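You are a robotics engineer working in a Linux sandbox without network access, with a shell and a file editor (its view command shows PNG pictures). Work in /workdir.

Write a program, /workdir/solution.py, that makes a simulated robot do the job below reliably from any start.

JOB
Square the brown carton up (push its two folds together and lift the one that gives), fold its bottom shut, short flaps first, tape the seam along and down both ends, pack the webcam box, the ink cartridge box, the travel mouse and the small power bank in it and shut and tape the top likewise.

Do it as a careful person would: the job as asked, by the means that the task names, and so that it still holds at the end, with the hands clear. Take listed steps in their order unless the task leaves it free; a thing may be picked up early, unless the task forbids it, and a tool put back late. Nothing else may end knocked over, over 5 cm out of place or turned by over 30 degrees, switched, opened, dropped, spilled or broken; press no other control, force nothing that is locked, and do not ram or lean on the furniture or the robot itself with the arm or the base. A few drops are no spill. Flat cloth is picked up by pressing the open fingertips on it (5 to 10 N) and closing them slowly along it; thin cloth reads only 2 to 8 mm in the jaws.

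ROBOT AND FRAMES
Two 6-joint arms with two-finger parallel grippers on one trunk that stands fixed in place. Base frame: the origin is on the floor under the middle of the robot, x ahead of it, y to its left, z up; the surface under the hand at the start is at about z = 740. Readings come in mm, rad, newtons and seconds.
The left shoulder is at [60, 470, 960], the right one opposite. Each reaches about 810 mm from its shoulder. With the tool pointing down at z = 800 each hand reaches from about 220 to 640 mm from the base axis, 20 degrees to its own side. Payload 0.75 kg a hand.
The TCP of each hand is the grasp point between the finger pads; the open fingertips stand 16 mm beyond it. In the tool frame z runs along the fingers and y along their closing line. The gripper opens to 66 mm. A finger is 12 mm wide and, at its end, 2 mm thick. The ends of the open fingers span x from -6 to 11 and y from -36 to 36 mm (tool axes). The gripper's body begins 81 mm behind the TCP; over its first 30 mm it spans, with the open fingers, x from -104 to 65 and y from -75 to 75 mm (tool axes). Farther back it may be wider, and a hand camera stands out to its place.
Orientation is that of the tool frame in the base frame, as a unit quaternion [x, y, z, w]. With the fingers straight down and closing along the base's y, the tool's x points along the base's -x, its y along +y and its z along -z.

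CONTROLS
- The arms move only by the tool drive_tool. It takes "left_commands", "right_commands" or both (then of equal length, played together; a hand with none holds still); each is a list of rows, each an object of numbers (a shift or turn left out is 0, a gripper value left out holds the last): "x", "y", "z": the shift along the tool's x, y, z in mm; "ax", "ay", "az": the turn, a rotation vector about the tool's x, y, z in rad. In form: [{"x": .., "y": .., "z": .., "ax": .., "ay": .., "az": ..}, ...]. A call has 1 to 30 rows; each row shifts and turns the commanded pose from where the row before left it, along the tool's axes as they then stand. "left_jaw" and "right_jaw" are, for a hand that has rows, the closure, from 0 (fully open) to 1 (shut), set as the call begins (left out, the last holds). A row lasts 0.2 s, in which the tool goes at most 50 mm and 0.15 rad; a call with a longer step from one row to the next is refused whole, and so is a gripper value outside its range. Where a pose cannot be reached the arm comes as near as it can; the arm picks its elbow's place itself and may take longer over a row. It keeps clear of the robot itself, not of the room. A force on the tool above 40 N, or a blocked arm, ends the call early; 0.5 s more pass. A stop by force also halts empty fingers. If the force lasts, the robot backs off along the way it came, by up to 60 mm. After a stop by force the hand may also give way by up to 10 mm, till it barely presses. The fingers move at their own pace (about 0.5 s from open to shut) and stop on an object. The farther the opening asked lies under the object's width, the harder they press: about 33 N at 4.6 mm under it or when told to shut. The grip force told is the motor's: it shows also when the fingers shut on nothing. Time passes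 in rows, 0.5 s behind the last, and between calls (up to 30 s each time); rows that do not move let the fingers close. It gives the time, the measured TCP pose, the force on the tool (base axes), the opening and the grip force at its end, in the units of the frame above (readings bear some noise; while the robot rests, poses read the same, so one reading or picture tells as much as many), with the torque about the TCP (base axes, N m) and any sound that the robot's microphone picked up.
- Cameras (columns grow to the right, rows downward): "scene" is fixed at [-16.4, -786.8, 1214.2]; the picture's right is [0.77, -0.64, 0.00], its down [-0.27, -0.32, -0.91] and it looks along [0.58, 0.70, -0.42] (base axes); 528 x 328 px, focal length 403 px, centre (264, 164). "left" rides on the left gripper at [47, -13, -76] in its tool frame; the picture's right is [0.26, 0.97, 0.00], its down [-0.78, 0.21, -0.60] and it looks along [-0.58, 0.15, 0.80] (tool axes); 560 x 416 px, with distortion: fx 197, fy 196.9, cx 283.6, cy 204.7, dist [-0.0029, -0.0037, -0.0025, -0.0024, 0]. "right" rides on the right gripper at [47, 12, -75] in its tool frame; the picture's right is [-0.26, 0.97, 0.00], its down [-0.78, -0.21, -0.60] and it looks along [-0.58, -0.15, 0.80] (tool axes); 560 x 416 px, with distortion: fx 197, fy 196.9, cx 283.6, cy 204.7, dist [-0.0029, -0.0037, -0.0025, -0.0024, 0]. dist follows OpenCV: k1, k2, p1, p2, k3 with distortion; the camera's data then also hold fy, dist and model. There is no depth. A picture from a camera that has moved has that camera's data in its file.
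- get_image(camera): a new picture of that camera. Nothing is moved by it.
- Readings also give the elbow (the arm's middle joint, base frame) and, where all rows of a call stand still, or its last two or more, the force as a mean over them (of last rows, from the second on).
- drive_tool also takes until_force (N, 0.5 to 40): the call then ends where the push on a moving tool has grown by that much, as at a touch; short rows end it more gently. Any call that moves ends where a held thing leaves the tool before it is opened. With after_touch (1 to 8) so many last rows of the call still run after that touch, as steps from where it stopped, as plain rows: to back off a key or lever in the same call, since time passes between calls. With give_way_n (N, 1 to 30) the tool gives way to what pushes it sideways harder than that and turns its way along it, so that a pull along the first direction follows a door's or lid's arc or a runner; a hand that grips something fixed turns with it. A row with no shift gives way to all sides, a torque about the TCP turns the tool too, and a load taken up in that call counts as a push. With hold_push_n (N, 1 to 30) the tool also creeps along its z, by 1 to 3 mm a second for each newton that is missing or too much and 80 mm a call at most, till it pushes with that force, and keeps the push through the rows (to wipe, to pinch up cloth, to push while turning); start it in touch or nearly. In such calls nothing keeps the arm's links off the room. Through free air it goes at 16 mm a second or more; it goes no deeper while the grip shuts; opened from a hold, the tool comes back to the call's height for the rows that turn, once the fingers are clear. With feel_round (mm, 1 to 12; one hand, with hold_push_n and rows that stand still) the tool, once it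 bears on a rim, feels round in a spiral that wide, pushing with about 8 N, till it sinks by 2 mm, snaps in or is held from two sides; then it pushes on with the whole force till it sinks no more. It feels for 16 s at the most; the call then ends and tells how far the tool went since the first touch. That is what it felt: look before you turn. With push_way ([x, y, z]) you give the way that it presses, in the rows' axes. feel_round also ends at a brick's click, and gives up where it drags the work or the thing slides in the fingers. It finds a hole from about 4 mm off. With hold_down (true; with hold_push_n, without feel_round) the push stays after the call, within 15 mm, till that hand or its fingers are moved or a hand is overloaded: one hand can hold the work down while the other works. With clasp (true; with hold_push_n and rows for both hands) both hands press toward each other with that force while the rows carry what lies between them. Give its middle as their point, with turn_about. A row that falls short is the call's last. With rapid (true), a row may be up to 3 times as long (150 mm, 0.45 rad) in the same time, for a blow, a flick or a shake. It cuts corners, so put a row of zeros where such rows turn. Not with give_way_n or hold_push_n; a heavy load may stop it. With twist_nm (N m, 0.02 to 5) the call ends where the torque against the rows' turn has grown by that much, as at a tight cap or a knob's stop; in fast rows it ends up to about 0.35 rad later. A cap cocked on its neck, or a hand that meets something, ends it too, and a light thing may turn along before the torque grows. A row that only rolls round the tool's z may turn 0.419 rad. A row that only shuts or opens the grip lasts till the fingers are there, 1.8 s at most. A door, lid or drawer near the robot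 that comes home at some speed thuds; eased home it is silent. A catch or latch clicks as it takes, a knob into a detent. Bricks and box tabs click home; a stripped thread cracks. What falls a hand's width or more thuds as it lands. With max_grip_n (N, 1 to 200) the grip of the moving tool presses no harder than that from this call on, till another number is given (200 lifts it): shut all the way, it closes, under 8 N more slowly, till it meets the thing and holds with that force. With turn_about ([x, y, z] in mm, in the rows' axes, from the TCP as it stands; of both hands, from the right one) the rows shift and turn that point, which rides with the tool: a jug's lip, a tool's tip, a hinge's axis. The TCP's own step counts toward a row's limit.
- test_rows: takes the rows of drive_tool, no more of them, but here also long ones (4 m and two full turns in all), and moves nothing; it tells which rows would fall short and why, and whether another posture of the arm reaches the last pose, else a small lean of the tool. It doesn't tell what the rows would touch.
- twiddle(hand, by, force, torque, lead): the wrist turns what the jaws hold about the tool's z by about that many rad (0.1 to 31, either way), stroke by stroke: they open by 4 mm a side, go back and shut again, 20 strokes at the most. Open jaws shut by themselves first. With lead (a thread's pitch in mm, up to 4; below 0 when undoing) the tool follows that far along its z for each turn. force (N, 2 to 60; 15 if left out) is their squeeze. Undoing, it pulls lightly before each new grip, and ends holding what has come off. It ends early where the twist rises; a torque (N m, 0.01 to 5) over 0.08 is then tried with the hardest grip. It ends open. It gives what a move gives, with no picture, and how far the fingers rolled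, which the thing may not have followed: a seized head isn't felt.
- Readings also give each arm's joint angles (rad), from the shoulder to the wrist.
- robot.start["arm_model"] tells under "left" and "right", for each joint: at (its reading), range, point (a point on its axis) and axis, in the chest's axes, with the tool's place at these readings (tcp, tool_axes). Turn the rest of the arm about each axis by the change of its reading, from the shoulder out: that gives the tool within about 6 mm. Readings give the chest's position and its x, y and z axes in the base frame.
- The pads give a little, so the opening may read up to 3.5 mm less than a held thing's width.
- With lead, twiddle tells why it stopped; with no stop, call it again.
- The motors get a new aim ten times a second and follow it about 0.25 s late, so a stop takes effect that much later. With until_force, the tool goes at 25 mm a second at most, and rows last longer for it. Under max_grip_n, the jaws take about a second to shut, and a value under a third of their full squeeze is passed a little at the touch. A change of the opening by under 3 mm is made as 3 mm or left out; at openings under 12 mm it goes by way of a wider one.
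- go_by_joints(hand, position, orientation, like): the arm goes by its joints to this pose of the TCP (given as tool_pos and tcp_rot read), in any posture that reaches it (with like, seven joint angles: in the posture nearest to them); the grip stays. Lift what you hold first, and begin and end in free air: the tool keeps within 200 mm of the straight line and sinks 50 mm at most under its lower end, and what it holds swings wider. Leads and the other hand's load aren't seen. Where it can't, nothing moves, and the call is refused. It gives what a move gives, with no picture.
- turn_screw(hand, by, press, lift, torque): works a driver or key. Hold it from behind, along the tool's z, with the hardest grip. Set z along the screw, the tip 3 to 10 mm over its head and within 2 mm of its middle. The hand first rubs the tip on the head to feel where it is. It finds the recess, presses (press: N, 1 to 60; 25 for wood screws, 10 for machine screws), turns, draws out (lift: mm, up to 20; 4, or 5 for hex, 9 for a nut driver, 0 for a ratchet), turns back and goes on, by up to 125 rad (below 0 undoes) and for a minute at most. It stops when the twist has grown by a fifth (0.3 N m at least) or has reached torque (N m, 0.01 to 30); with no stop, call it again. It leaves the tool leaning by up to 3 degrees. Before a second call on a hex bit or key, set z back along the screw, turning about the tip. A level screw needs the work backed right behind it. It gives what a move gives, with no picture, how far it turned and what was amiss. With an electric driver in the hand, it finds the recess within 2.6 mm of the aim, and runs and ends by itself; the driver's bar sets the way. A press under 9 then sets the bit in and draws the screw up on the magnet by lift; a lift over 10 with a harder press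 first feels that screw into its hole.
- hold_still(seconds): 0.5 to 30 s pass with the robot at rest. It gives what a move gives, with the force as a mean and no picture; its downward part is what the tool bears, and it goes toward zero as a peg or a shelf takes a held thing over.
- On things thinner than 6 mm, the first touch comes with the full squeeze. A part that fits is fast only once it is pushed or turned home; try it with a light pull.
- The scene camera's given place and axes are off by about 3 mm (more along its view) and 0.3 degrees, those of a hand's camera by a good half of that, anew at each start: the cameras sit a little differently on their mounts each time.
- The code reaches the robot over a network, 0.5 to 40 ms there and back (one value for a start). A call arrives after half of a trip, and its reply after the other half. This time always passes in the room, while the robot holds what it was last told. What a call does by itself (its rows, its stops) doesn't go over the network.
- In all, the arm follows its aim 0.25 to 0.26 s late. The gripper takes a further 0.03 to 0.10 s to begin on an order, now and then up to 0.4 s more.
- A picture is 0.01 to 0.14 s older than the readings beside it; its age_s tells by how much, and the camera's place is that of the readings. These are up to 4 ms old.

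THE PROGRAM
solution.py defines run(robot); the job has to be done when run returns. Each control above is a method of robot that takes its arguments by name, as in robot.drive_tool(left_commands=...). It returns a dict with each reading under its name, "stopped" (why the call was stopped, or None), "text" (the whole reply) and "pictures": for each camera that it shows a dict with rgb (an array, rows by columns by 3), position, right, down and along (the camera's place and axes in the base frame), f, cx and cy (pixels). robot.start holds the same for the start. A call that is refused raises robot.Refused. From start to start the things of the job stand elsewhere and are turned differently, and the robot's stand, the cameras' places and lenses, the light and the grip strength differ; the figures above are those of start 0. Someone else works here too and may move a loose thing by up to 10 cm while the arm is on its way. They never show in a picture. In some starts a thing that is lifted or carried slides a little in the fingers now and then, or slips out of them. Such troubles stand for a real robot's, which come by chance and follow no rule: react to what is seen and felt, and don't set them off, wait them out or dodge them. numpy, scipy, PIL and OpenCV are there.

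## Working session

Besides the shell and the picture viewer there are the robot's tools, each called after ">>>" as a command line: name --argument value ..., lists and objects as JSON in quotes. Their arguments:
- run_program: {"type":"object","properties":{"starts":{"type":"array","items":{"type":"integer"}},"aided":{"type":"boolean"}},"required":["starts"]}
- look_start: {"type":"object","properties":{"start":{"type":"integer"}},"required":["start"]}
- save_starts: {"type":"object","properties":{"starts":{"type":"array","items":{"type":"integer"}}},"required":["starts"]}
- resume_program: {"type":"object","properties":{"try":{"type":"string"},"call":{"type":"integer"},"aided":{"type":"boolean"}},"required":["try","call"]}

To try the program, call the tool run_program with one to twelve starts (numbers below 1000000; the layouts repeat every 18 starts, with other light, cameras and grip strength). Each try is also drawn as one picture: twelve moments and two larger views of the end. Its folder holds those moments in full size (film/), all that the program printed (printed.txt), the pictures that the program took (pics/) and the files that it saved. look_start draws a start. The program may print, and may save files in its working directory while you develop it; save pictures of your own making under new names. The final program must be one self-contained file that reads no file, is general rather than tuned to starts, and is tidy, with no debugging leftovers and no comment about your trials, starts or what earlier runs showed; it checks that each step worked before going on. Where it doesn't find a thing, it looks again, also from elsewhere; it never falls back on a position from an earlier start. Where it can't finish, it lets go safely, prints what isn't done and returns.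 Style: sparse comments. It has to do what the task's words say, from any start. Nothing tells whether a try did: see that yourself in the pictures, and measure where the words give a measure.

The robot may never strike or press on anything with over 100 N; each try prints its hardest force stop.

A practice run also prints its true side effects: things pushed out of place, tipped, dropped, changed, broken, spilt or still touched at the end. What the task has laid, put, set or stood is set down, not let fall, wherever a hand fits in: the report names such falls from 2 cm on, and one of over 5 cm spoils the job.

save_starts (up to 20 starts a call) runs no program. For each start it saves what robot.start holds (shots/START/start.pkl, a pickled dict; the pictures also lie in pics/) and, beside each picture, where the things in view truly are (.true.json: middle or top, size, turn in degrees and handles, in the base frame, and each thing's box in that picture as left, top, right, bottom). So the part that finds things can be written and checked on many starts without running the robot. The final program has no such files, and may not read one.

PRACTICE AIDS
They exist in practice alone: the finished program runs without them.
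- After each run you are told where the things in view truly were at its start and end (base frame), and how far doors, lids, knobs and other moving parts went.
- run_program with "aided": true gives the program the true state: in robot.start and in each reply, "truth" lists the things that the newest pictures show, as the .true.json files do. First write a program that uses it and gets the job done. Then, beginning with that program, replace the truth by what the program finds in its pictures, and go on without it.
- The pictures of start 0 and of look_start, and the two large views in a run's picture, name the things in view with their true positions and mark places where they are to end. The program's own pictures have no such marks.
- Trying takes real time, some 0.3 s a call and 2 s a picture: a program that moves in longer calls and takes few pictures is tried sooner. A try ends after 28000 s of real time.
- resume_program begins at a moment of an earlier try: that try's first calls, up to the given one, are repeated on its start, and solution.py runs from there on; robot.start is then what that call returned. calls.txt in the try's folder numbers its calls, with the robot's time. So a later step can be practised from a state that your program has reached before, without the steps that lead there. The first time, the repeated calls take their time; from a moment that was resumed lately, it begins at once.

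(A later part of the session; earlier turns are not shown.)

```bash
cd /workdir && cat src/p1_geometry.py src/p2_body.py
```

```text
"""Makes up a flat carton, tapes its bottom, packs four things into it and tapes its top."""
from dataclasses import dataclass, replace
from itertools import combinations, product

import cv2
import numpy as np
from scipy.spatial import ConvexHull
from scipy.spatial.transform import Rotation

EX, EY, EZ = np.eye(3)
HANDS = ('left', 'right')
TABLE = 740.0


class Setback(Exception):
    """A step went wrong and may be tried again."""


class GiveUp(Exception):
    """The job cannot go on."""


# ---------------------------------------------------------------- geometry
# Lengths are mm and angles degrees. A pose is a pair (position, rotation matrix).

def vec(*values):
    return np.array(values, float)


def norm(v):
    return float(np.linalg.norm(v))


def unit(v):
    return v / (np.linalg.norm(v, axis=-1, keepdims=True) + 1e-12)


def sin(angle):
    return np.sin(np.radians(angle))


def cos(angle):
    return np.cos(np.radians(angle))


def wrap(angle, period=360):
    return (angle + period / 2) % period - period / 2


def heading(v):
    return float(np.degrees(np.arctan2(v[1], v[0])))


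def toward(azimuth):
    return vec(cos(azimuth), sin(azimuth), 0)


def rot(axis, angle=1.0):
    return cv2.Rodrigues(np.radians(np.asarray(axis, float) * angle))[0]


def turn_between(a, b):
    return np.degrees(Rotation.from_matrix(b @ a.T).as_rotvec())


def blend(a, b, share):
    return a[0] + share * (b[0] - a[0]), rot(turn_between(a[1], b[1]), share) @ a[1]


def moved(pose, shift):
    return pose[0] + shift, pose[1]


def placed(points, pose):
    return pose[0] + points @ pose[1].T


def joined(outer, inner):
    return placed(inner[0], outer), outer[1] @ inner[1]


def inverse(pose):
    return -pose[0] @ pose[1], pose[1].T


def frame(z, y):
    z = unit(z)
    y = unit(y - z * (y @ z))
    return np.c_[np.cross(y, z), y, z]


def tool(azimuth, lean=0, roll=0):
    """Fingers leaning from straight down toward the azimuth."""
    return rot(EZ, azimuth) @ rot(EY, 180 - lean) @ rot(EZ, roll)


TIP, FRONT_OF_TIP, BACK_OF_TIP = (3, 0, 16), (-4, 0, 16), (9, 0, 16)


def on(point, rotation, spot=TIP):
    """The pose that brings a spot of the tool to the point."""
    return point - rotation @ vec(*spot), rotation


def corners(xs, ys, zs):
    return np.array(list(product(xs, ys, zs)), float)


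def hand_parts(opening):
    """The gripper as convex lumps in the tool frame."""
    gap = opening / 2
    fingers = [np.r_[corners((-4, 10), (gap, gap + 2), (16,)), corners((-26, 26), (gap, gap + 26), (-43, -72))]
               * (1, side, 1) for side in (1, -1)]
    return fingers + [corners((-30, 30), (-75, 75), (-72, -98)), corners((40, 62), (-22, 22), (-72, -95)),
                      corners((-118, -70), (-21, 21), (-100, -143)), corners((-35, 35), (-35, 35), (-98, -220))]


HAND_POINTS = vec(*(a + share * (b - a) for part in hand_parts(66) for a, b in combinations(part, 2)
                    for share in (0, 0.33, 0.67, 1)))


def room(points, blocks):
    """How far the points keep from blocks, each a pose and half sizes."""
    return min([(np.abs(placed(points, inverse(pose))) - half).max(axis=1).min() for pose, half in blocks] + [999])


class Arm:
    LOW = vec(-172, -100, 30, -172, 4, -172)
    HIGH = vec(172, 68, 170, 172, 124, 172)
    STIFFNESS = vec(66, 280, 280, 70, 200, 10)
    UPPER, LOWER, HAND, CRANK = 305.9, 300.0, 200.0, 11.23

    def __init__(self, name):
        self.side = 1 if name == 'left' else -1
        self.shoulder = vec(60, 470 * self.side, 960)
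        self.offsets = np.zeros(6)
        self.mount = np.zeros(6)

    def chain(self, q):
        """Joint axes, points on them and the tool's pose."""
        upper = rot(EZ, -self.side * q[0])
        lower = upper @ rot(EY, q[1] + q[2])
        rolled = lower @ rot(EZ, -self.side * q[3])
        hand = rolled @ rot(EY, q[4]) @ rot(EZ, -self.side * q[5])
        elbow = self.shoulder + self.UPPER * upper @ rot(EY, q[1] + self.CRANK)[:, 2]
        wrist = elbow + self.LOWER * lower[:, 2]
        axes = [-self.side * EZ, upper[:, 1], upper[:, 1], -self.side * lower[:, 2], rolled[:, 1],
                -self.side * hand[:, 2]]
        points = [self.shoulder, self.shoulder, elbow, wrist, wrist, wrist]
        return np.array(axes), np.array(points), (wrist + self.HAND * hand[:, 2], hand)

    def pose(self, q):
        return self.chain(q)[2]

    def stretch(self, pose):
        return norm(pose[0] - self.HAND * pose[1][:, 2] - self.shoulder)

    def solve(self, pose):
        wrist = pose[0] - self.HAND * pose[1][:, 2] - self.shoulder
        bend = np.arccos(np.clip((wrist @ wrist - self.UPPER ** 2 - self.LOWER ** 2)
                                 / (2 * self.UPPER * self.LOWER), -1, 1))
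        slope = (np.arctan2(norm(wrist[:2]), wrist[2])
                 - np.arctan2(self.LOWER * np.sin(bend), self.UPPER + self.LOWER * np.cos(bend)))
        slope, bend = np.degrees([slope, bend])
        m = (rot(EZ, heading(wrist)) @ rot(EY, slope + bend)).T @ pose[1]
        return vec(-self.side * heading(wrist), slope - self.CRANK, bend + self.CRANK,
                   -self.side * heading(m[:, 2]), np.degrees(np.arccos(np.clip(m[2, 2], -1, 1))),
                   -self.side * heading((-m[2, 0], m[2, 1])))

    def allows(self, q):
        return bool((q > self.LOW).all() and (q < self.HIGH).all())

    def within_reach(self, pose):
        """The pose, drawn in a little if the arm would be overstretched."""
        for _ in range(20):
            q = self.solve(pose)
            if q[1] < self.HIGH[1] - 1 and q[2] > self.LOW[2] + 2:
                break
            pose = moved(pose, 2 * unit(self.shoulder - pose[0] + self.HAND * pose[1][:, 2]))
        return pose

    def ease(self, pose):
        """Above zero where the arm holds the pose well clear of its limits."""
        q = self.solve(pose)
        return min(575 - self.stretch(pose), 3 * (64 - q[1]), 2 * (160 - q[2]), 2 * (160 - abs(q[3])), 3 * (q[4] - 15),
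                   2 * (162 - abs(q[5])))

    def radial(self, point):
        return heading(point - self.shoulder)

    def touching(self, point):
        """Shut fingers on a point, as upright as the reach lets them be."""
        return max((on(point, tool(self.radial(point), lean), BACK_OF_TIP) for lean in range(15, 51, 5)),
                   key=lambda pose: min(15, self.ease(pose)))

    def gaze(self, target, distance, lean, azimuth=None):
        """The pose in which the hand's camera sees the target past the fingers."""
        azimuth = self.radial(target) if azimuth is None else azimuth
        return on(target - distance * tool(azimuth, lean + 7)[:, 2], tool(azimuth, lean), (47, -13 * self.side, -76))

    def carry(self, pose, q, change):
        """Where something fixed to the tool gets to when the joints change."""
        before, after = self.pose(q), self.pose(q + change)
        turn = after[1] @ before[1].T
        return after[0] + turn @ (pose[0] - before[0]), turn @ pose[1]

    def bearing(self, pose, force, point):
        """The command under which the soft arm, held at the pose, pushes on the point with the force."""
        q = self.solve(pose)
        axes, points, _ = self.chain(q)
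        torques = np.cross(axes, point - points) @ force / 1000
        return self.carry(pose, q, np.degrees(torques / self.STIFFNESS))


# ---------------------------------------------------------------- moving

class Body:
    """Drives the arms to true poses and takes pictures."""

    SAG = vec(0, 0, 5)

    def __init__(self, robot):
        self.robot = robot
        self.reply = robot.start
        self.arms = {hand: Arm(hand) for hand in HANDS}
        self.scene_mount = np.zeros(6)
        self.gains = {camera: np.ones(3) for camera in HANDS + ('scene',)}
        self.aim = {hand: self.reading(hand) for hand in HANDS}
        self.goal = dict(self.aim)
        self.bias = {hand: (np.zeros(3), np.zeros(3)) for hand in HANDS}
        self.load = {hand: np.zeros((0, 3)) for hand in HANDS}
        self.obstacles = []
        self.heard = ''

    def reading(self, hand):
        return vec(*self.reply[hand + '_tool_pos']), Rotation.from_quat(self.reply[hand + '_tcp_rot']).as_matrix()

    def joints(self, hand):
        return np.degrees(self.reply[hand + '_joint angles'])[[0, 1, 3, 4, 5, 6]]

    def opening(self, hand):
        return self.reply[hand + '_opening']

    def pose(self, hand):
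        arm = self.arms[hand]
        return arm.carry(self.reading(hand), self.joints(hand), arm.offsets)

    def command_for(self, hand, pose):
        arm = self.arms[hand]
        position, rotation = arm.carry(pose, arm.solve(pose), -arm.offsets)
        return arm.within_reach((position + self.bias[hand][0], rot(self.bias[hand][1]) @ rotation))

    def play(self, tracks, rest=0, **options):
        """Sends the hands along lists of commanded poses, one row for each."""
        rows = {}
        for hand, track in tracks.items():
            steps = [np.r_[a[1].T @ (b[0] - a[0]), np.radians(a[1].T @ turn_between(a[1], b[1]))]
                     for a, b in zip([self.aim[hand]] + track, track)] + [np.zeros(6)] * rest
            rows[hand] = [dict(zip(('x', 'y', 'z', 'ax', 'ay', 'az'), map(float, step))) for step in steps]
        for first in range(0, max(map(len, rows.values())), 30):
            self.reply = self.robot.drive_tool(**{hand + '_commands': rows[hand][first:first + 30] for hand in rows},
                                               **options)
            self.heard += ' '.join(line for line in self.reply['text'].splitlines() if 'heard' in line)
            if self.reply['stopped'] or 'out of reach' in self.reply['text']:
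                for hand in tracks:
                    self.aim[hand], self.goal[hand] = self.reading(hand), self.pose(hand)
                raise Setback(self.reply['stopped'] or 'a pose was out of reach')
        for hand, track in tracks.items():
            self.aim[hand] = track[-1] if track else self.aim[hand]

    def go(self, step=30, rest=0, **ways):
        """Moves hands along straight lines through poses; further arguments go to the drive."""
        paths = {hand: ways.pop(hand) for hand in HANDS if hand in ways}
        paths = {hand: path if isinstance(path, list) else [path] for hand, path in paths.items()}
        tracks = {hand: [self.aim[hand]] for hand in paths}
        for poses in zip(*paths.values()):
            legs = {hand: (tracks[hand][-1], self.command_for(hand, pose)) for hand, pose in zip(paths, poses)}
            count = max(max(norm(b[0] - a[0]) / step, norm(turn_between(a[1], b[1])) / 7) for a, b in legs.values())
            done = 0
            while done < 0.9999:
                share = min(1 / np.ceil(count + 1e-6), 1 - done)
                for _ in range(4):
                    ahead = {hand: blend(*legs[hand], done + share) for hand in legs}
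                    swing = max(np.abs(wrap(self.arms[hand].solve(ahead[hand])
                                            - self.arms[hand].solve(tracks[hand][-1]))).max() for hand in legs)
                    if swing < 11:
                        break
                    share /= 2
                else:
                    share *= 2
                done += share
                for hand in legs:
                    tracks[hand].append(ahead[hand])
        self.play({hand: track[1:] for hand, track in tracks.items()}, rest, **ways)
        self.goal.update({hand: path[-1] for hand, path in paths.items()})

    def settle(self, *hands, within=2.5):
        """Takes up what the soft joints leave of the way."""
        for _ in range(2):
            off = []
            for hand in hands:
                (position, rotation), goal = self.pose(hand), self.goal[hand]
                if within < norm(goal[0] - position) < 45:
                    shift, turn = self.bias[hand]
                    self.bias[hand] = shift + goal[0] - position, turn + turn_between(rotation, goal[1])
                    off.append(hand)
            if off:
                self.go(rest=1, **{hand: self.goal[hand] for hand in off})

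    def lift(self, height, *hands):
        self.go(step=25, **{hand: moved(self.pose(hand), height * EZ) for hand in hands})

    def clearance(self, hand, pose):
        points = placed(np.r_[HAND_POINTS, self.load[hand]], pose)
        return min(points[:, 2].min() - TABLE - 55, room(points, self.obstacles))

    def swing(self, hand, pose):
        """A way by the joints, arched as far as it takes to keep clear."""
        arm = self.arms[hand]
        start, end = arm.solve(self.aim[hand]), arm.solve(self.command_for(hand, pose))
        if not arm.allows(end):
            raise Setback('a pose is out of reach')
        shares = np.linspace(0, 1, 25)[:, None]
        needed = min(35, *(self.clearance(hand, arm.pose(q)) - 2 for q in (start, end)))
        best = None
        for arch in (0, 6, 12, 20, 30):
            way = start + shares * (end - start) - arch * np.sin(np.pi * shares) ** 0.7 * vec(0, 1, 0, 0, 0, 0)
            gap = min(self.clearance(hand, arm.pose(q)) for q in way)
            if best is None or gap > best[0]:
                best = gap, way
            if gap >= needed:
                break
        return best[1]

    def travel(self, step=38, rest=2, **ways):
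        """Takes hands through free air to poses."""
        poses = {hand: ways.pop(hand) for hand in HANDS if hand in ways}
        routes, count = {}, 1
        for hand, pose in poses.items():
            self.bias[hand] = self.SAG, np.zeros(3)
            way = self.swing(hand, pose)
            stops = [self.arms[hand].pose(q) for q in way]
            costs = np.cumsum([0] + [max(norm(b[0] - a[0]) / step, norm(turn_between(a[1], b[1])) / 7.5,
                                         np.abs(change).max() / 10, 1e-6)
                                     for a, b, change in zip(stops, stops[1:], np.diff(way, axis=0))])
            routes[hand] = way, costs / costs[-1]
            count = max(count, int(costs[-1]) + 2)
        shares = np.linspace(0, 1, count + 1)[1:]
        self.play({hand: [self.arms[hand].pose(vec(*(np.interp(share, costs, joint) for joint in way.T)))
                          for share in shares] for hand, (way, costs) in routes.items()}, rest, **ways)
        self.goal.update(poses)

    def grip(self, hand, width, force=200):
        self.play({hand: []}, 6 if width == 0 else 3, max_grip_n=force, **{hand + '_jaw': 1 - width / 66})

    def wait(self, seconds):
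        self.reply = self.robot.hold_still(seconds=seconds)

    def look(self, *cameras):
        return [View(self, camera, self.robot.get_image(camera=camera)['pictures'][camera]) for camera in cameras]
```

```bash
cd /workdir && cat src/p3_views.py src/p4_shapes.py
```

```text
# ---------------------------------------------------------------- pictures

class View:
    """A picture without distortion, with its camera's calibrated pose."""

    def __init__(self, body, camera, picture):
        self.camera = camera
        self.focal = vec(picture['f'], picture.get('fy', picture['f']))
        self.centre = vec(picture['cx'], picture['cy']) - 0.5
        lens = np.r_[np.c_[np.diag(self.focal), self.centre], [EZ]]
        self.rgb = cv2.undistort(np.maximum(picture['rgb'], 1), lens, vec(*picture.get('dist', [0] * 5)))
        self.given = vec(*picture['position']), frame(vec(*picture['along']), vec(*picture['down']))
        self.joints = {hand: body.joints(hand) for hand in HANDS}
        self.openings = {hand: body.opening(hand) for hand in HANDS}
        self.gain = body.gains[camera]
        self.place(body)
        self.clear = self.unhidden(body)
        self.blurred = {}

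    def place(self, body):
        pose, mount = self.given, body.scene_mount
        if self.camera in HANDS:
            arm = body.arms[self.camera]
            pose, mount = arm.carry(pose, self.joints[self.camera], arm.offsets), arm.mount
        self.position, self.axes = pose[0] + pose[1] @ mount[:3], pose[1] @ rot(mount[3:])

    def project(self, points):
        local = (points - self.position) @ self.axes
        depth = local[..., 2:]
        return np.where(depth > 5, self.centre + self.focal * local[..., :2] / np.maximum(depth, 5), -1e4)

    def rays(self, pixels):
        flat = (pixels - self.centre) / self.focal
        return unit(np.c_[flat, np.ones(len(flat))] @ self.axes.T)

    def outline(self, points):
        """The outline of a convex lump, cut off in front of the camera."""
        depth = (points - self.position) @ self.axes[:, 2] - 10
        cuts = [a + (b - a) * da / (da - db) for (a, da), (b, db) in combinations(zip(points, depth), 2)
                if da * db < 0] if depth.min() < 0 else []
        points = np.array(list(points[depth > 0]) + cuts)
        return cv2.convexHull(self.project(points).round().astype(np.int32)) if len(points) else None

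    def unhidden(self, body):
        hidden = (self.rgb.max(axis=2) == 0).astype(np.uint8)
        for hand, arm in body.arms.items():
            _, points, pose = arm.chain(self.joints[hand] + arm.offsets)
            parts = [placed(part, pose) for part in hand_parts(self.openings[hand])]
            if hand == self.camera:
                parts = parts[:2]
            else:
                link = corners((-32, 32), (-32, 32), (-32, 32))
                parts += [np.r_[points[1] + link, points[2] + link], np.r_[points[2] + link, points[3] + link]]
            for outline in map(self.outline, parts):
                if outline is not None:
                    cv2.fillConvexPoly(hidden, outline, 1)
        hidden[[0, -1]] = hidden[:, [0, -1]] = 1
        return cv2.dilate(hidden, np.ones((7, 7), np.uint8)) == 0

    def read(self, image, points):
        """The values of an image of this view at a table of points."""
        return cv2.remap(image.astype(np.float32, copy=False), self.project(points).astype(np.float32), None,
                         cv2.INTER_LINEAR)

    def shades(self):
        return np.log(cv2.GaussianBlur(self.rgb * self.gain, None, 0.8) + 6).astype(np.float32)

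    def edges(self, blur):
        """Thin edges as vectors at twice their normal's angle, spread over some pixels."""
        if not self.blurred:
            channels = self.shades() @ vec((0.3, 0.5, 0.2), (1.5, 0, -1.5), (1, -2, 1)).T
            dy, dx = np.gradient(channels, axis=(0, 1))
            field = ((dx + 1j * dy) ** 2).sum(axis=2)
            power, across = np.abs(field).astype(np.float32), np.exp(0.5j * np.angle(field))
            grid = np.dstack(np.meshgrid(*map(np.arange, power.shape[::-1])))
            beside = [cv2.remap(power, (grid + side * np.dstack([across.real, across.imag])).astype(np.float32), None,
                                cv2.INTER_LINEAR) for side in (1, -1)]
            field *= self.clear * (power >= np.maximum(*beside)) / (power + 0.022 ** 2)
            self.blurred[0] = np.dstack([field.real, field.imag]).astype(np.float32)
        if blur not in self.blurred:
            self.blurred[blur] = cv2.GaussianBlur(self.blurred[0], None, blur) * np.float32(2.5 * blur)
        return self.blurred[blur]


def matches(views):
    """Pixels of pairs of views that show the same spot."""
    sift, found = cv2.SIFT_create(2500, 4, 0.012), []
    for view in views:
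        grey = cv2.resize(cv2.cvtColor(view.rgb, cv2.COLOR_RGB2GRAY), None, fx=2, fy=2, interpolation=cv2.INTER_CUBIC)
        keys, marks = sift.detectAndCompute(grey, cv2.resize(view.clear.astype(np.uint8), None, fx=2, fy=2))
        if len(keys) > 20:
            pixels = np.array([key.pt for key in keys]) / 2 - 0.375
            found.append((view, pixels, np.sqrt(marks / marks.sum(axis=1, keepdims=True))))
    pairs = []
    for (a, pixels_a, marks_a), (b, pixels_b, marks_b) in combinations(found, 2):
        unlike = 2 - 2 * marks_a @ marks_b.T
        nearest = np.partition(unlike, 1, axis=1)
        good = nearest[:, 0] < 0.55 * nearest[:, 1]
        pa, pb = pixels_a[good], pixels_b[unlike.argmin(axis=1)[good]]
        good = np.abs(parallax_error(a, b, pa, pb)) < 30
        if good.sum() >= 12:
            pa, pb = pa[good], pb[good]
            good = cv2.findEssentialMat((pa - a.centre) / a.focal, (pb - b.centre) / b.focal, np.eye(3), cv2.RANSAC,
                                        0.999, 0.005)[1]
            if good is not None and good.sum() >= 10:
                good = np.flatnonzero(good)
                good = good[::len(good) // 80 + 1]
                pairs.append((a, b, pa[good], pb[good]))
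    return pairs


def parallax_error(a, b, pixels_a, pixels_b):
    """By how many pixels the rays of two views miss each other."""
    base, rays_a, rays_b = unit(a.position - b.position), a.rays(pixels_a), b.rays(pixels_b)
    normal = np.cross(base, rays_a)
    return 200 * (normal * rays_b).sum(axis=1) / np.sqrt((normal ** 2 + np.cross(base, rays_b) ** 2).sum(axis=1) + 1e-4)


def calibrate(body, views):
    """Finds the joint offsets and camera mounts under which all views agree."""
    spread = np.r_[np.tile([1, 0.6, 0.6, 2.5, 1, 2.5, 2, 2, 4, 0.2, 0.2, 0.2], 2), 3, 3, 6, 0.3, 0.3, 0.3]
    pairs = matches(views)
    if sum(len(pair[2]) for pair in pairs) < 200:
        raise Setback('too little is seen twice')

    def errors(x):
        left, right = body.arms.values()
        left.offsets, left.mount, right.offsets, right.mount, body.scene_mount = (x * spread).reshape(5, 6)
        for view in views:
            view.place(body)
        return np.concatenate([parallax_error(*pair) for pair in pairs])

    x = np.zeros(len(spread))
    for scale in np.r_[np.geomspace(8, 0.4, 14), [0.4] * 4]:
        error = errors(x)
        slope = np.array([(errors(x + 0.01 * step) - error) / 0.01 for step in np.eye(len(x))]).T
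        weighted = slope.T / (1 + (error / scale) ** 2) / (4 * scale ** 2)
        x -= np.linalg.solve(weighted @ slope + np.eye(len(x)), weighted @ error + x)
    return float(np.median(np.abs(errors(x))))


# ---------------------------------------------------------------- shapes and their fitting

class Lump:
    """A convex solid."""

    def __init__(self, points):
        hull = ConvexHull(points)
        face, corner = np.nonzero(hull.neighbors > np.arange(len(hull.neighbors))[:, None])
        self.points, self.planes, self.sides = points, hull.equations, (face, hull.neighbors[face, corner])
        self.ends = points[hull.simplices[face[:, None], (corner[:, None] + [1, 2]) % 3]]
        self.sharp = (self.planes[self.sides[0], :3] * self.planes[self.sides[1], :3]).sum(axis=1) < 0.5

    def lines(self, eye):
        facing = self.planes @ np.r_[eye, 1] > 0
        a, b = facing[self.sides[0]], facing[self.sides[1]]
        return self.ends[(a != b) | (a & self.sharp)]

    def hides(self, points, eye):
        height = points @ self.planes[:, :3].T + self.planes[:, 3] + 0.2
        slope = (eye - points) @ self.planes[:, :3].T
        crossing = -height / np.where(np.abs(slope) < 1e-9, 1e-9, slope)
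        return np.where(slope < 0, crossing, 0.008).max(axis=1) < np.where(slope < 0, 1, crossing).min(axis=1)


def sheet(*quad):
    quad = vec(*quad)
    half = 0.5 * unit(np.cross(quad[1] - quad[0], quad[3] - quad[0]))
    return Lump(np.r_[quad + half, quad - half])


def drum(x, y, radius, heights):
    return Lump(vec(*(vec(x, y, z) + radius * toward(angle) for z in heights for angle in range(0, 360, 12))))


def trace(view, lumps, pose, screens=()):
    """Points on the edges that the view would see, and the vectors that its edge field should have there."""
    eye = (view.position - pose[0]) @ pose[1]
    lines = np.concatenate([lump.lines(eye) for lump in lumps])
    pixels = view.project(placed(lines, pose))
    run = (pixels[:, 1] - pixels[:, 0]) @ [1, 1j]
    length = np.where((np.abs(pixels) < 2000).all(axis=(1, 2)), np.abs(run), 0)
    marks, reach = np.arange(0, length.sum(), 2.5), np.cumsum(length)
    line = np.searchsorted(reach, marks, 'right').clip(0, len(lines) - 1)
    share = ((reach[line] - marks) / length[line])[:, None]
    points = share * lines[line, 0] + (1 - share) * lines[line, 1]
    for lump in list(lumps) + list(screens):
        seen = ~lump.hides(points, eye)
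        points, line = points[seen], line[seen]
    points = placed(points, pose)
    pixels = view.project(points).round().astype(int)
    kept = np.flatnonzero((pixels >= 0).all(axis=1) & (pixels < view.clear.shape[::-1]).all(axis=1))
    kept = kept[view.clear[pixels[kept, 1], pixels[kept, 0]]]
    kept = kept[np.unique(pixels[kept] // 3 @ [1, 1000], return_index=True)[1]]
    normal = -(run[line[kept]] / length[line[kept]]) ** 2
    return points[kept], np.c_[normal.real, normal.imag]


def support(views, lumps, pose, moves=np.zeros((1, 6)), grain=2.0, screens=()):
    """How well the edges show after each move (shift and turn), and how many points tell."""
    turns = Rotation.from_rotvec(moves[:, 3:], degrees=True).as_matrix()
    total, count = np.zeros(len(moves)), 0
    for view in views:
        points, normals = trace(view, lumps, pose, screens)
        if len(points) < 5:
            continue
        every = len(points) * len(moves) // 150000 + 1
        blur = np.clip(grain * view.focal[0] / norm(points.mean(axis=0) - view.position), 1.1, 8)
        tried = (points[::every] - pose[0]) @ turns.transpose(0, 2, 1) + (pose[0] + moves[:, None, :3])
        field = view.read(view.edges(1.1 * 1.5 ** np.round(np.log(blur / 1.1) / np.log(1.5))), tried)
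        total += len(points) * (field * normals[::every]).sum(axis=2).clip(-0.3, 0.9).mean(axis=1)
        count += len(points)
    return total / (count + 10), count


def fit(views, lumps, pose, freedom, screens=()):
    """Moves the shape within its freedom (rows of greatest shift and turn) to where its edges show best."""
    size = np.concatenate([lump.points for lump in lumps]).std(axis=0).max()
    reach = np.linalg.norm(freedom * np.repeat([1, np.radians(1.5 * size)], 3), axis=1)
    dice = np.random.default_rng(0)

    def best(pose, grain, span, number):
        shares = np.minimum(1, span / reach)
        count = int(np.clip(np.prod(np.maximum(1, 2.4 * shares * reach / grain)), 250, 25000))
        moves = np.r_[np.zeros((1, len(reach))), dice.uniform(-1, 1, (count, len(reach)))] * shares
        scores = support(views, lumps, pose, moves @ freedom, grain, screens)[0]
        for _ in range(number):
            move = moves[scores.argmax()]
            scores[(np.abs(moves - move) * reach).max(axis=1) < 2.5 * grain] = -1
            move = move @ freedom
            yield pose[0] + move[:3], rot(move[3:]) @ pose[1]

    coarse, found = np.clip(reach.max() / 5, 2.5, 9), []
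    for guess in best(pose, coarse, reach.max(), 1 + int(min(reach.max() / 12, 5))):
        for grain, span in ((0.6 * coarse, 1.5 * coarse), (2, coarse), (1, 2.5)):
            guess = next(best(guess, grain, span, 1))
        found.append((guess, support(views, lumps, guess, screens=screens)[0][0]))
    return max(found, key=lambda result: result[1])


def sliding(shift, turn):
    return np.diag(vec(shift, shift, 0, 0, 0, turn))[[0, 1, 5]]


@dataclass(frozen=True)
class Carton:
    """The tube's axis is z. Flaps are in the order -x, +x, +y, -y; those at +z are the upper ones."""
    pose: tuple
    shear: float = 90
    upper: tuple = (0, 0, 0, 0)
    lower: tuple = (0, 0, 0, 0)

    @classmethod
    def lying(cls, spot, yaw, shear=90, **flaps):
        """On the table with its +y wall, whose middle is at the spot."""
        along = toward(yaw)
        centre = vec(*spot[:2], TABLE + 3.7 + 75 * sin(shear)) + 75 * cos(shear) * along
        return cls((centre, np.c_[along, -EZ, np.cross(EZ, along)]), shear, **flaps)

    @classmethod
    def standing(cls, spot, yaw, taped):
        return cls((vec(*spot[:2], TABLE + (52.4 if taped else 126.5)), rot(EZ, yaw)), lower=(90 * taped,) * 4)

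    @property
    def yaw(self):
        return heading(self.pose[1][:, 0])

    @property
    def spot(self):
        return vec(*(self.pose[0] - 75 * cos(self.shear) * self.pose[1][:, 0])[:2], TABLE)

    def rim(self, x, y, z=0):
        """A point, measured from the middle of the upper rim."""
        return placed(vec(x, y, 50.5 + z), self.pose)

    def on_flap(self, index, angle, out, along=0, off=0):
        """A point that far out on an upper flap at this angle, and off its outer face."""
        inward = (EX, -EX, -EY, EY)[index]
        hinge = -111 * inward + along * EY + 47 * EZ if index < 2 else -76 * inward + along * EX + 50.5 * EZ
        return placed(hinge + out * (cos(angle) * EZ + sin(angle) * inward)
                      + off * (sin(angle) * EZ - cos(angle) * inward), self.pose)

    def sheared(self, shear):
        if self.pose[1][2, 2] > 0.5:
            return replace(self, shear=shear)
        return self.lying(self.spot, self.yaw, shear, upper=self.upper, lower=self.lower)

    def folded(self, index, angle):
        return replace(self, upper=self.upper[:index] + (angle,) + self.upper[index + 1:])

    def shape(self):
        lean, half = 75 * cos(self.shear), 75 * sin(self.shear) + 2
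        posts = vec((-111 + lean, -half, 0), (-111 - lean, half, 0), (111 - lean, half, 0), (111 + lean, -half, 0))
        walls = [(posts[i], posts[(i + 1) % 4], height) for i, height in ((0, 47), (2, 47), (1, 50.5), (3, 50.5))]
        lumps = [sheet(a - height * EZ, b - height * EZ, b + height * EZ, a + height * EZ) for a, b, height in walls]
        for end, angles in ((EZ, self.upper), (-EZ, self.lower)):
            for (a, b, height), angle in zip(walls, angles):
                along = unit(b - a)
                out = 75.5 * (cos(angle) * end + sin(angle) * np.cross(along, EZ))
                a, b = a + 3 * along + height * end, b - 3 * along + height * end
                lumps.append(sheet(a, b, b + out, a + out))
        return lumps

    def block(self):
        points = np.concatenate([lump.points for lump in self.shape()])
        low, high = points.min(axis=0), points.max(axis=0)
        return (placed((low + high) / 2, self.pose), self.pose[1]), (high - low) / 2

    def evidence(self, views, grain=2.0):
        quality, count = support(views, self.shape(), self.pose, grain=grain)
        return (quality[0] - 0.15) * count

    def fitted(self, views, shift, turn):
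        pose, quality = fit(views, self.shape(), self.pose, sliding(shift, turn))
        return replace(self, pose=pose), quality

    def with_flaps_seen(self, views, indices, angles):
        carton = self
        for index in indices:
            carton = max((carton.folded(index, angle) for angle in angles), key=lambda c: c.evidence(views, 4))
            carton = max((carton.folded(index, carton.upper[index] + change) for change in range(-4, 5, 2)),
                         key=lambda c: c.evidence(views))
        return carton


@dataclass(frozen=True)
class Item:
    """Its pose is that of the middle of its foot; x runs along its length."""
    name: str
    colour: str
    size: tuple
    bite: float
    rounded: bool = False
    pose: tuple = None

    def shape(self):
        length, width, height = self.size
        if not self.rounded:
            return [Lump(corners((-length / 2, length / 2), (-width / 2, width / 2), (0, height)))]
        return [Lump(vec(*(13 * EZ + (cos(rise) * toward(angle) + sin(rise) * EZ)
                           * (length / 2, width / 2, height - 13 if rise > 0 else 13)
                           for rise in (-50, -20, 0, 20, 40, 60, 80) for angle in range(0, 360, 15))))]

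    def block(self):
        return moved(self.pose, self.size[2] / 2 * EZ), vec(*self.size) / 2

    def grip(self, pitch, turn):
        """The hand's pose on it, leaning along its length."""
        yaw = heading(self.pose[1][:, 0]) + turn
        return on(self.pose[0] + 0.6 * pitch * toward(yaw) + (self.size[2] - self.bite) * EZ, tool(yaw, pitch))


ITEMS = (Item('ink cartridge box', 'purple', (90, 36, 48), 19), Item('webcam box', 'green', (85, 52, 50), 21),
         Item('travel mouse', 'red', (94, 55, 33), 26, True), Item('small power bank', 'white', (98, 44, 23), 17))
ROLLER, HUB = vec(236.5, -33, 0), vec(130, 28, 0)
GUN = [Lump(corners((-55, 75), (-9.5, 9.5), (-15, 15))), drum(*HUB[:2], 52, (-24, 24)), drum(*HUB[:2], 36, (-25, 25)),
       drum(*ROLLER[:2], 12, (-26, 26))]


# ---------------------------------------------------------------- finding things

WOOD = vec(165, 128, 83)


def coloured(shades, colour):
    red, green, blue = np.moveaxis(shades, -1, 0)
    return {'green': lambda: (green - red > 0.12) & (green - blue > 0.02),
            'purple': lambda: (blue - green > 0.12) & (red - green > 0.03),
            'red': lambda: (red - green > 0.65) & (green - blue < 0.35),
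            'blue': lambda: (blue - red > 0.3) & (green > red),
            'orange': lambda: (red - green > 0.36) & (green - blue > 0.52),
            'white': lambda: (np.abs(red - blue - 0.1) < 0.2) & (np.abs(red - green) < 0.18) & (green > 4.6),
            'wood': lambda: (np.abs(red - blue - 0.65) < 0.22) & (np.abs(red - green - 0.24) < 0.1) & (green > 4.2)}[colour]()


class Plan:
    """The table from above, as a grid."""

    CELL = 4.0

    def __init__(self, xs=(140, 860), ys=(-900, 640)):
        self.x, self.y = np.arange(*xs, self.CELL), np.arange(*ys, self.CELL)
        self.points = np.stack(np.meshgrid(self.x, self.y, [TABLE], indexing='ij'), axis=-1)[:, :, 0]

    def paint(self, views, image_of, height=0):
        """The mean of what the views show at a height over the table; steep, near views count most."""
        total, weights = 0, 1e-9
        for view in views:
            points = self.points + height * EZ
            rays = view.position - points
            weight = (rays[..., 2] ** 2 * view.focal[0] / (rays ** 2).sum(axis=2) ** 1.5) ** 2
            weight = weight * (view.read(view.clear, points) > 0.99)
            total, weights = total + weight * view.read(image_of(view), points), weights + weight
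        return total / (weights + 2e-4)

    def share(self, views, colour, height=0):
        return self.paint(views, lambda view: coloured(view.shades(), colour), height)

    def spots(self, views, colour, height, radius, allowed=True):
        """Middles of patches of a colour, the plainest first."""
        share = self.share(views, colour, height)
        strength = allowed * (cv2.GaussianBlur(share, None, 0.5 * radius / self.CELL)
                              - cv2.GaussianBlur(share, None, 2.5 * radius / self.CELL))
        for _ in range(3):
            spot, value = self.points.reshape(-1, 3)[strength.argmax()], strength.max()
            if value > 0.06:
                yield spot, value
            strength[np.linalg.norm(self.points - spot, axis=2) < 2.5 * radius] = 0


def balance(body, views):
    """Sets the cameras' gains so that the table has the same colour in all of them."""
    patch = corners(range(330, 560, 10), range(-560, 100, 10), (TABLE,))[None]
    for camera, gain in body.gains.items():
        colours = np.concatenate([view.read(view.rgb, patch)[view.read(view.clear, patch) > 0.99]
                                  for view in views if view.camera == camera] + [WOOD[None]])
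        colours = colours[np.abs(np.log((colours[:, 0] + 1) / (colours[:, 2] + 1)) - 0.68) < 0.25]
        gain[:] = WOOD / np.median(colours[colours[:, 0] >= np.median(colours[:, 0])], axis=0)


def sharpest(views, point, number):
    """The views that have the point and its surroundings largest."""
    ring = point + corners((-60, 0, 60), (-60, 0, 60), (0,))[None]
    return sorted(views, key=lambda view: -view.read(view.clear, ring).mean() * view.focal[0]
                  * (view.position - point)[2] / norm(view.position - point) ** 2)[:number]


def find_item(views, item, plan, allowed, sure=0.25):
    """The item where its colour and its edges are seen, or None."""
    shape, found = item.shape(), [(0, None)]
    for spot, strength in plan.spots(views, item.colour, 0.8 * item.size[2], 24, allowed):
        near = sharpest(views, spot, 5)
        poses = [(spot, rot(EZ, yaw)) for yaw in range(0, 180, 15)]
        shifts = np.c_[corners(range(-16, 17, 4), range(-16, 17, 4), (0,)), np.zeros((81, 3))]
        poses.sort(key=lambda pose: -support(near, shape, pose, shifts, 4)[0].max())
        for pose in poses[:2]:
            pose, quality = fit(near, shape, pose, sliding(18, 14))
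            found.append((quality * strength ** 0.5 * (quality > sure), replace(item, pose=pose)))
    return max(found, key=lambda result: result[0])[1]


def find_outline(views, item, plan, allowed):
    """The item by its edges alone, for white on white."""
    shape, spots, guesses = item.shape(), plan.points[allowed], []
    tiles = np.round(spots[:, :2] / 100)
    for tile in np.unique(tiles, axis=0):
        inside = spots[(tiles == tile).all(axis=1)]
        middle = inside.mean(axis=0)
        for yaw in range(0, 180, 9):
            scores = support(views, shape, (middle, rot(EZ, yaw)), np.c_[inside - middle, 0 * inside], 3)[0]
            guesses.append((scores.max(), (inside[scores.argmax()], rot(EZ, yaw))))
    guesses.sort(key=lambda guess: -guess[0])
    pose, quality = max((fit(views, shape, pose, sliding(8, 7)) for _, pose in guesses[:8]), key=lambda found: found[1])
    return replace(item, pose=pose) if quality > 0.44 else None


def find_flat_carton(views):
    found = []
    for x in (310, 410, 510):
        near = sharpest(views, vec(x, -230, TABLE), 6)
        for yaw in range(-130, -49, 20):
            carton = Carton.lying((x, -170), yaw, 2)
            found.append(Carton(fit(near, carton.shape(), carton.pose, sliding(1, 12) * (60, 230, 0, 0, 0, 1))[0], 2))
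    carton = max(found, key=lambda carton: carton.evidence(views, 3))
    carton, quality = carton.fitted(sharpest(views, carton.pose[0], 8), 8, 3)
    return carton if quality > 0.25 else None


def find_gun(views, plan):
    found = [(None, 0.25)]
    for spot, _ in plan.spots(views, 'blue', 54, 30, plan.points[..., 1] < -200):
        near = sharpest(views, spot, 6)
        poses = [(spot + 29 * EZ - rot(EZ, yaw) @ HUB, rot(EZ, yaw)) for yaw in range(-70, 71, 4)]
        pose = max(poses, key=lambda pose: support(near, GUN, pose, grain=6)[0][0])
        found.append(fit(near, GUN, pose, sliding(15, 6)))
    return max(found, key=lambda result: result[1])[0]


def map_table(views, plan):
    """The wooden top's front edge and left edge, and the cells that show a bare top."""
    wood, white = plan.share(views, 'wood') > 0.5, plan.share(views, 'white') > 0.5
    front = plan.x[np.argmax(wood[:, (plan.y > -700) & (plan.y < 100)].mean(axis=1) > 0.6)]
    deep = (plan.x > front) & (plan.x < front + 450)
    left = plan.y[np.flatnonzero(wood[deep].mean(axis=0) > 0.3)[-1]]
    x, y = plan.points[..., 0], plan.points[..., 1]
    return front, left, (x > front) & ((wood & (y < left)) | (white & (y > left + 15)))
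```

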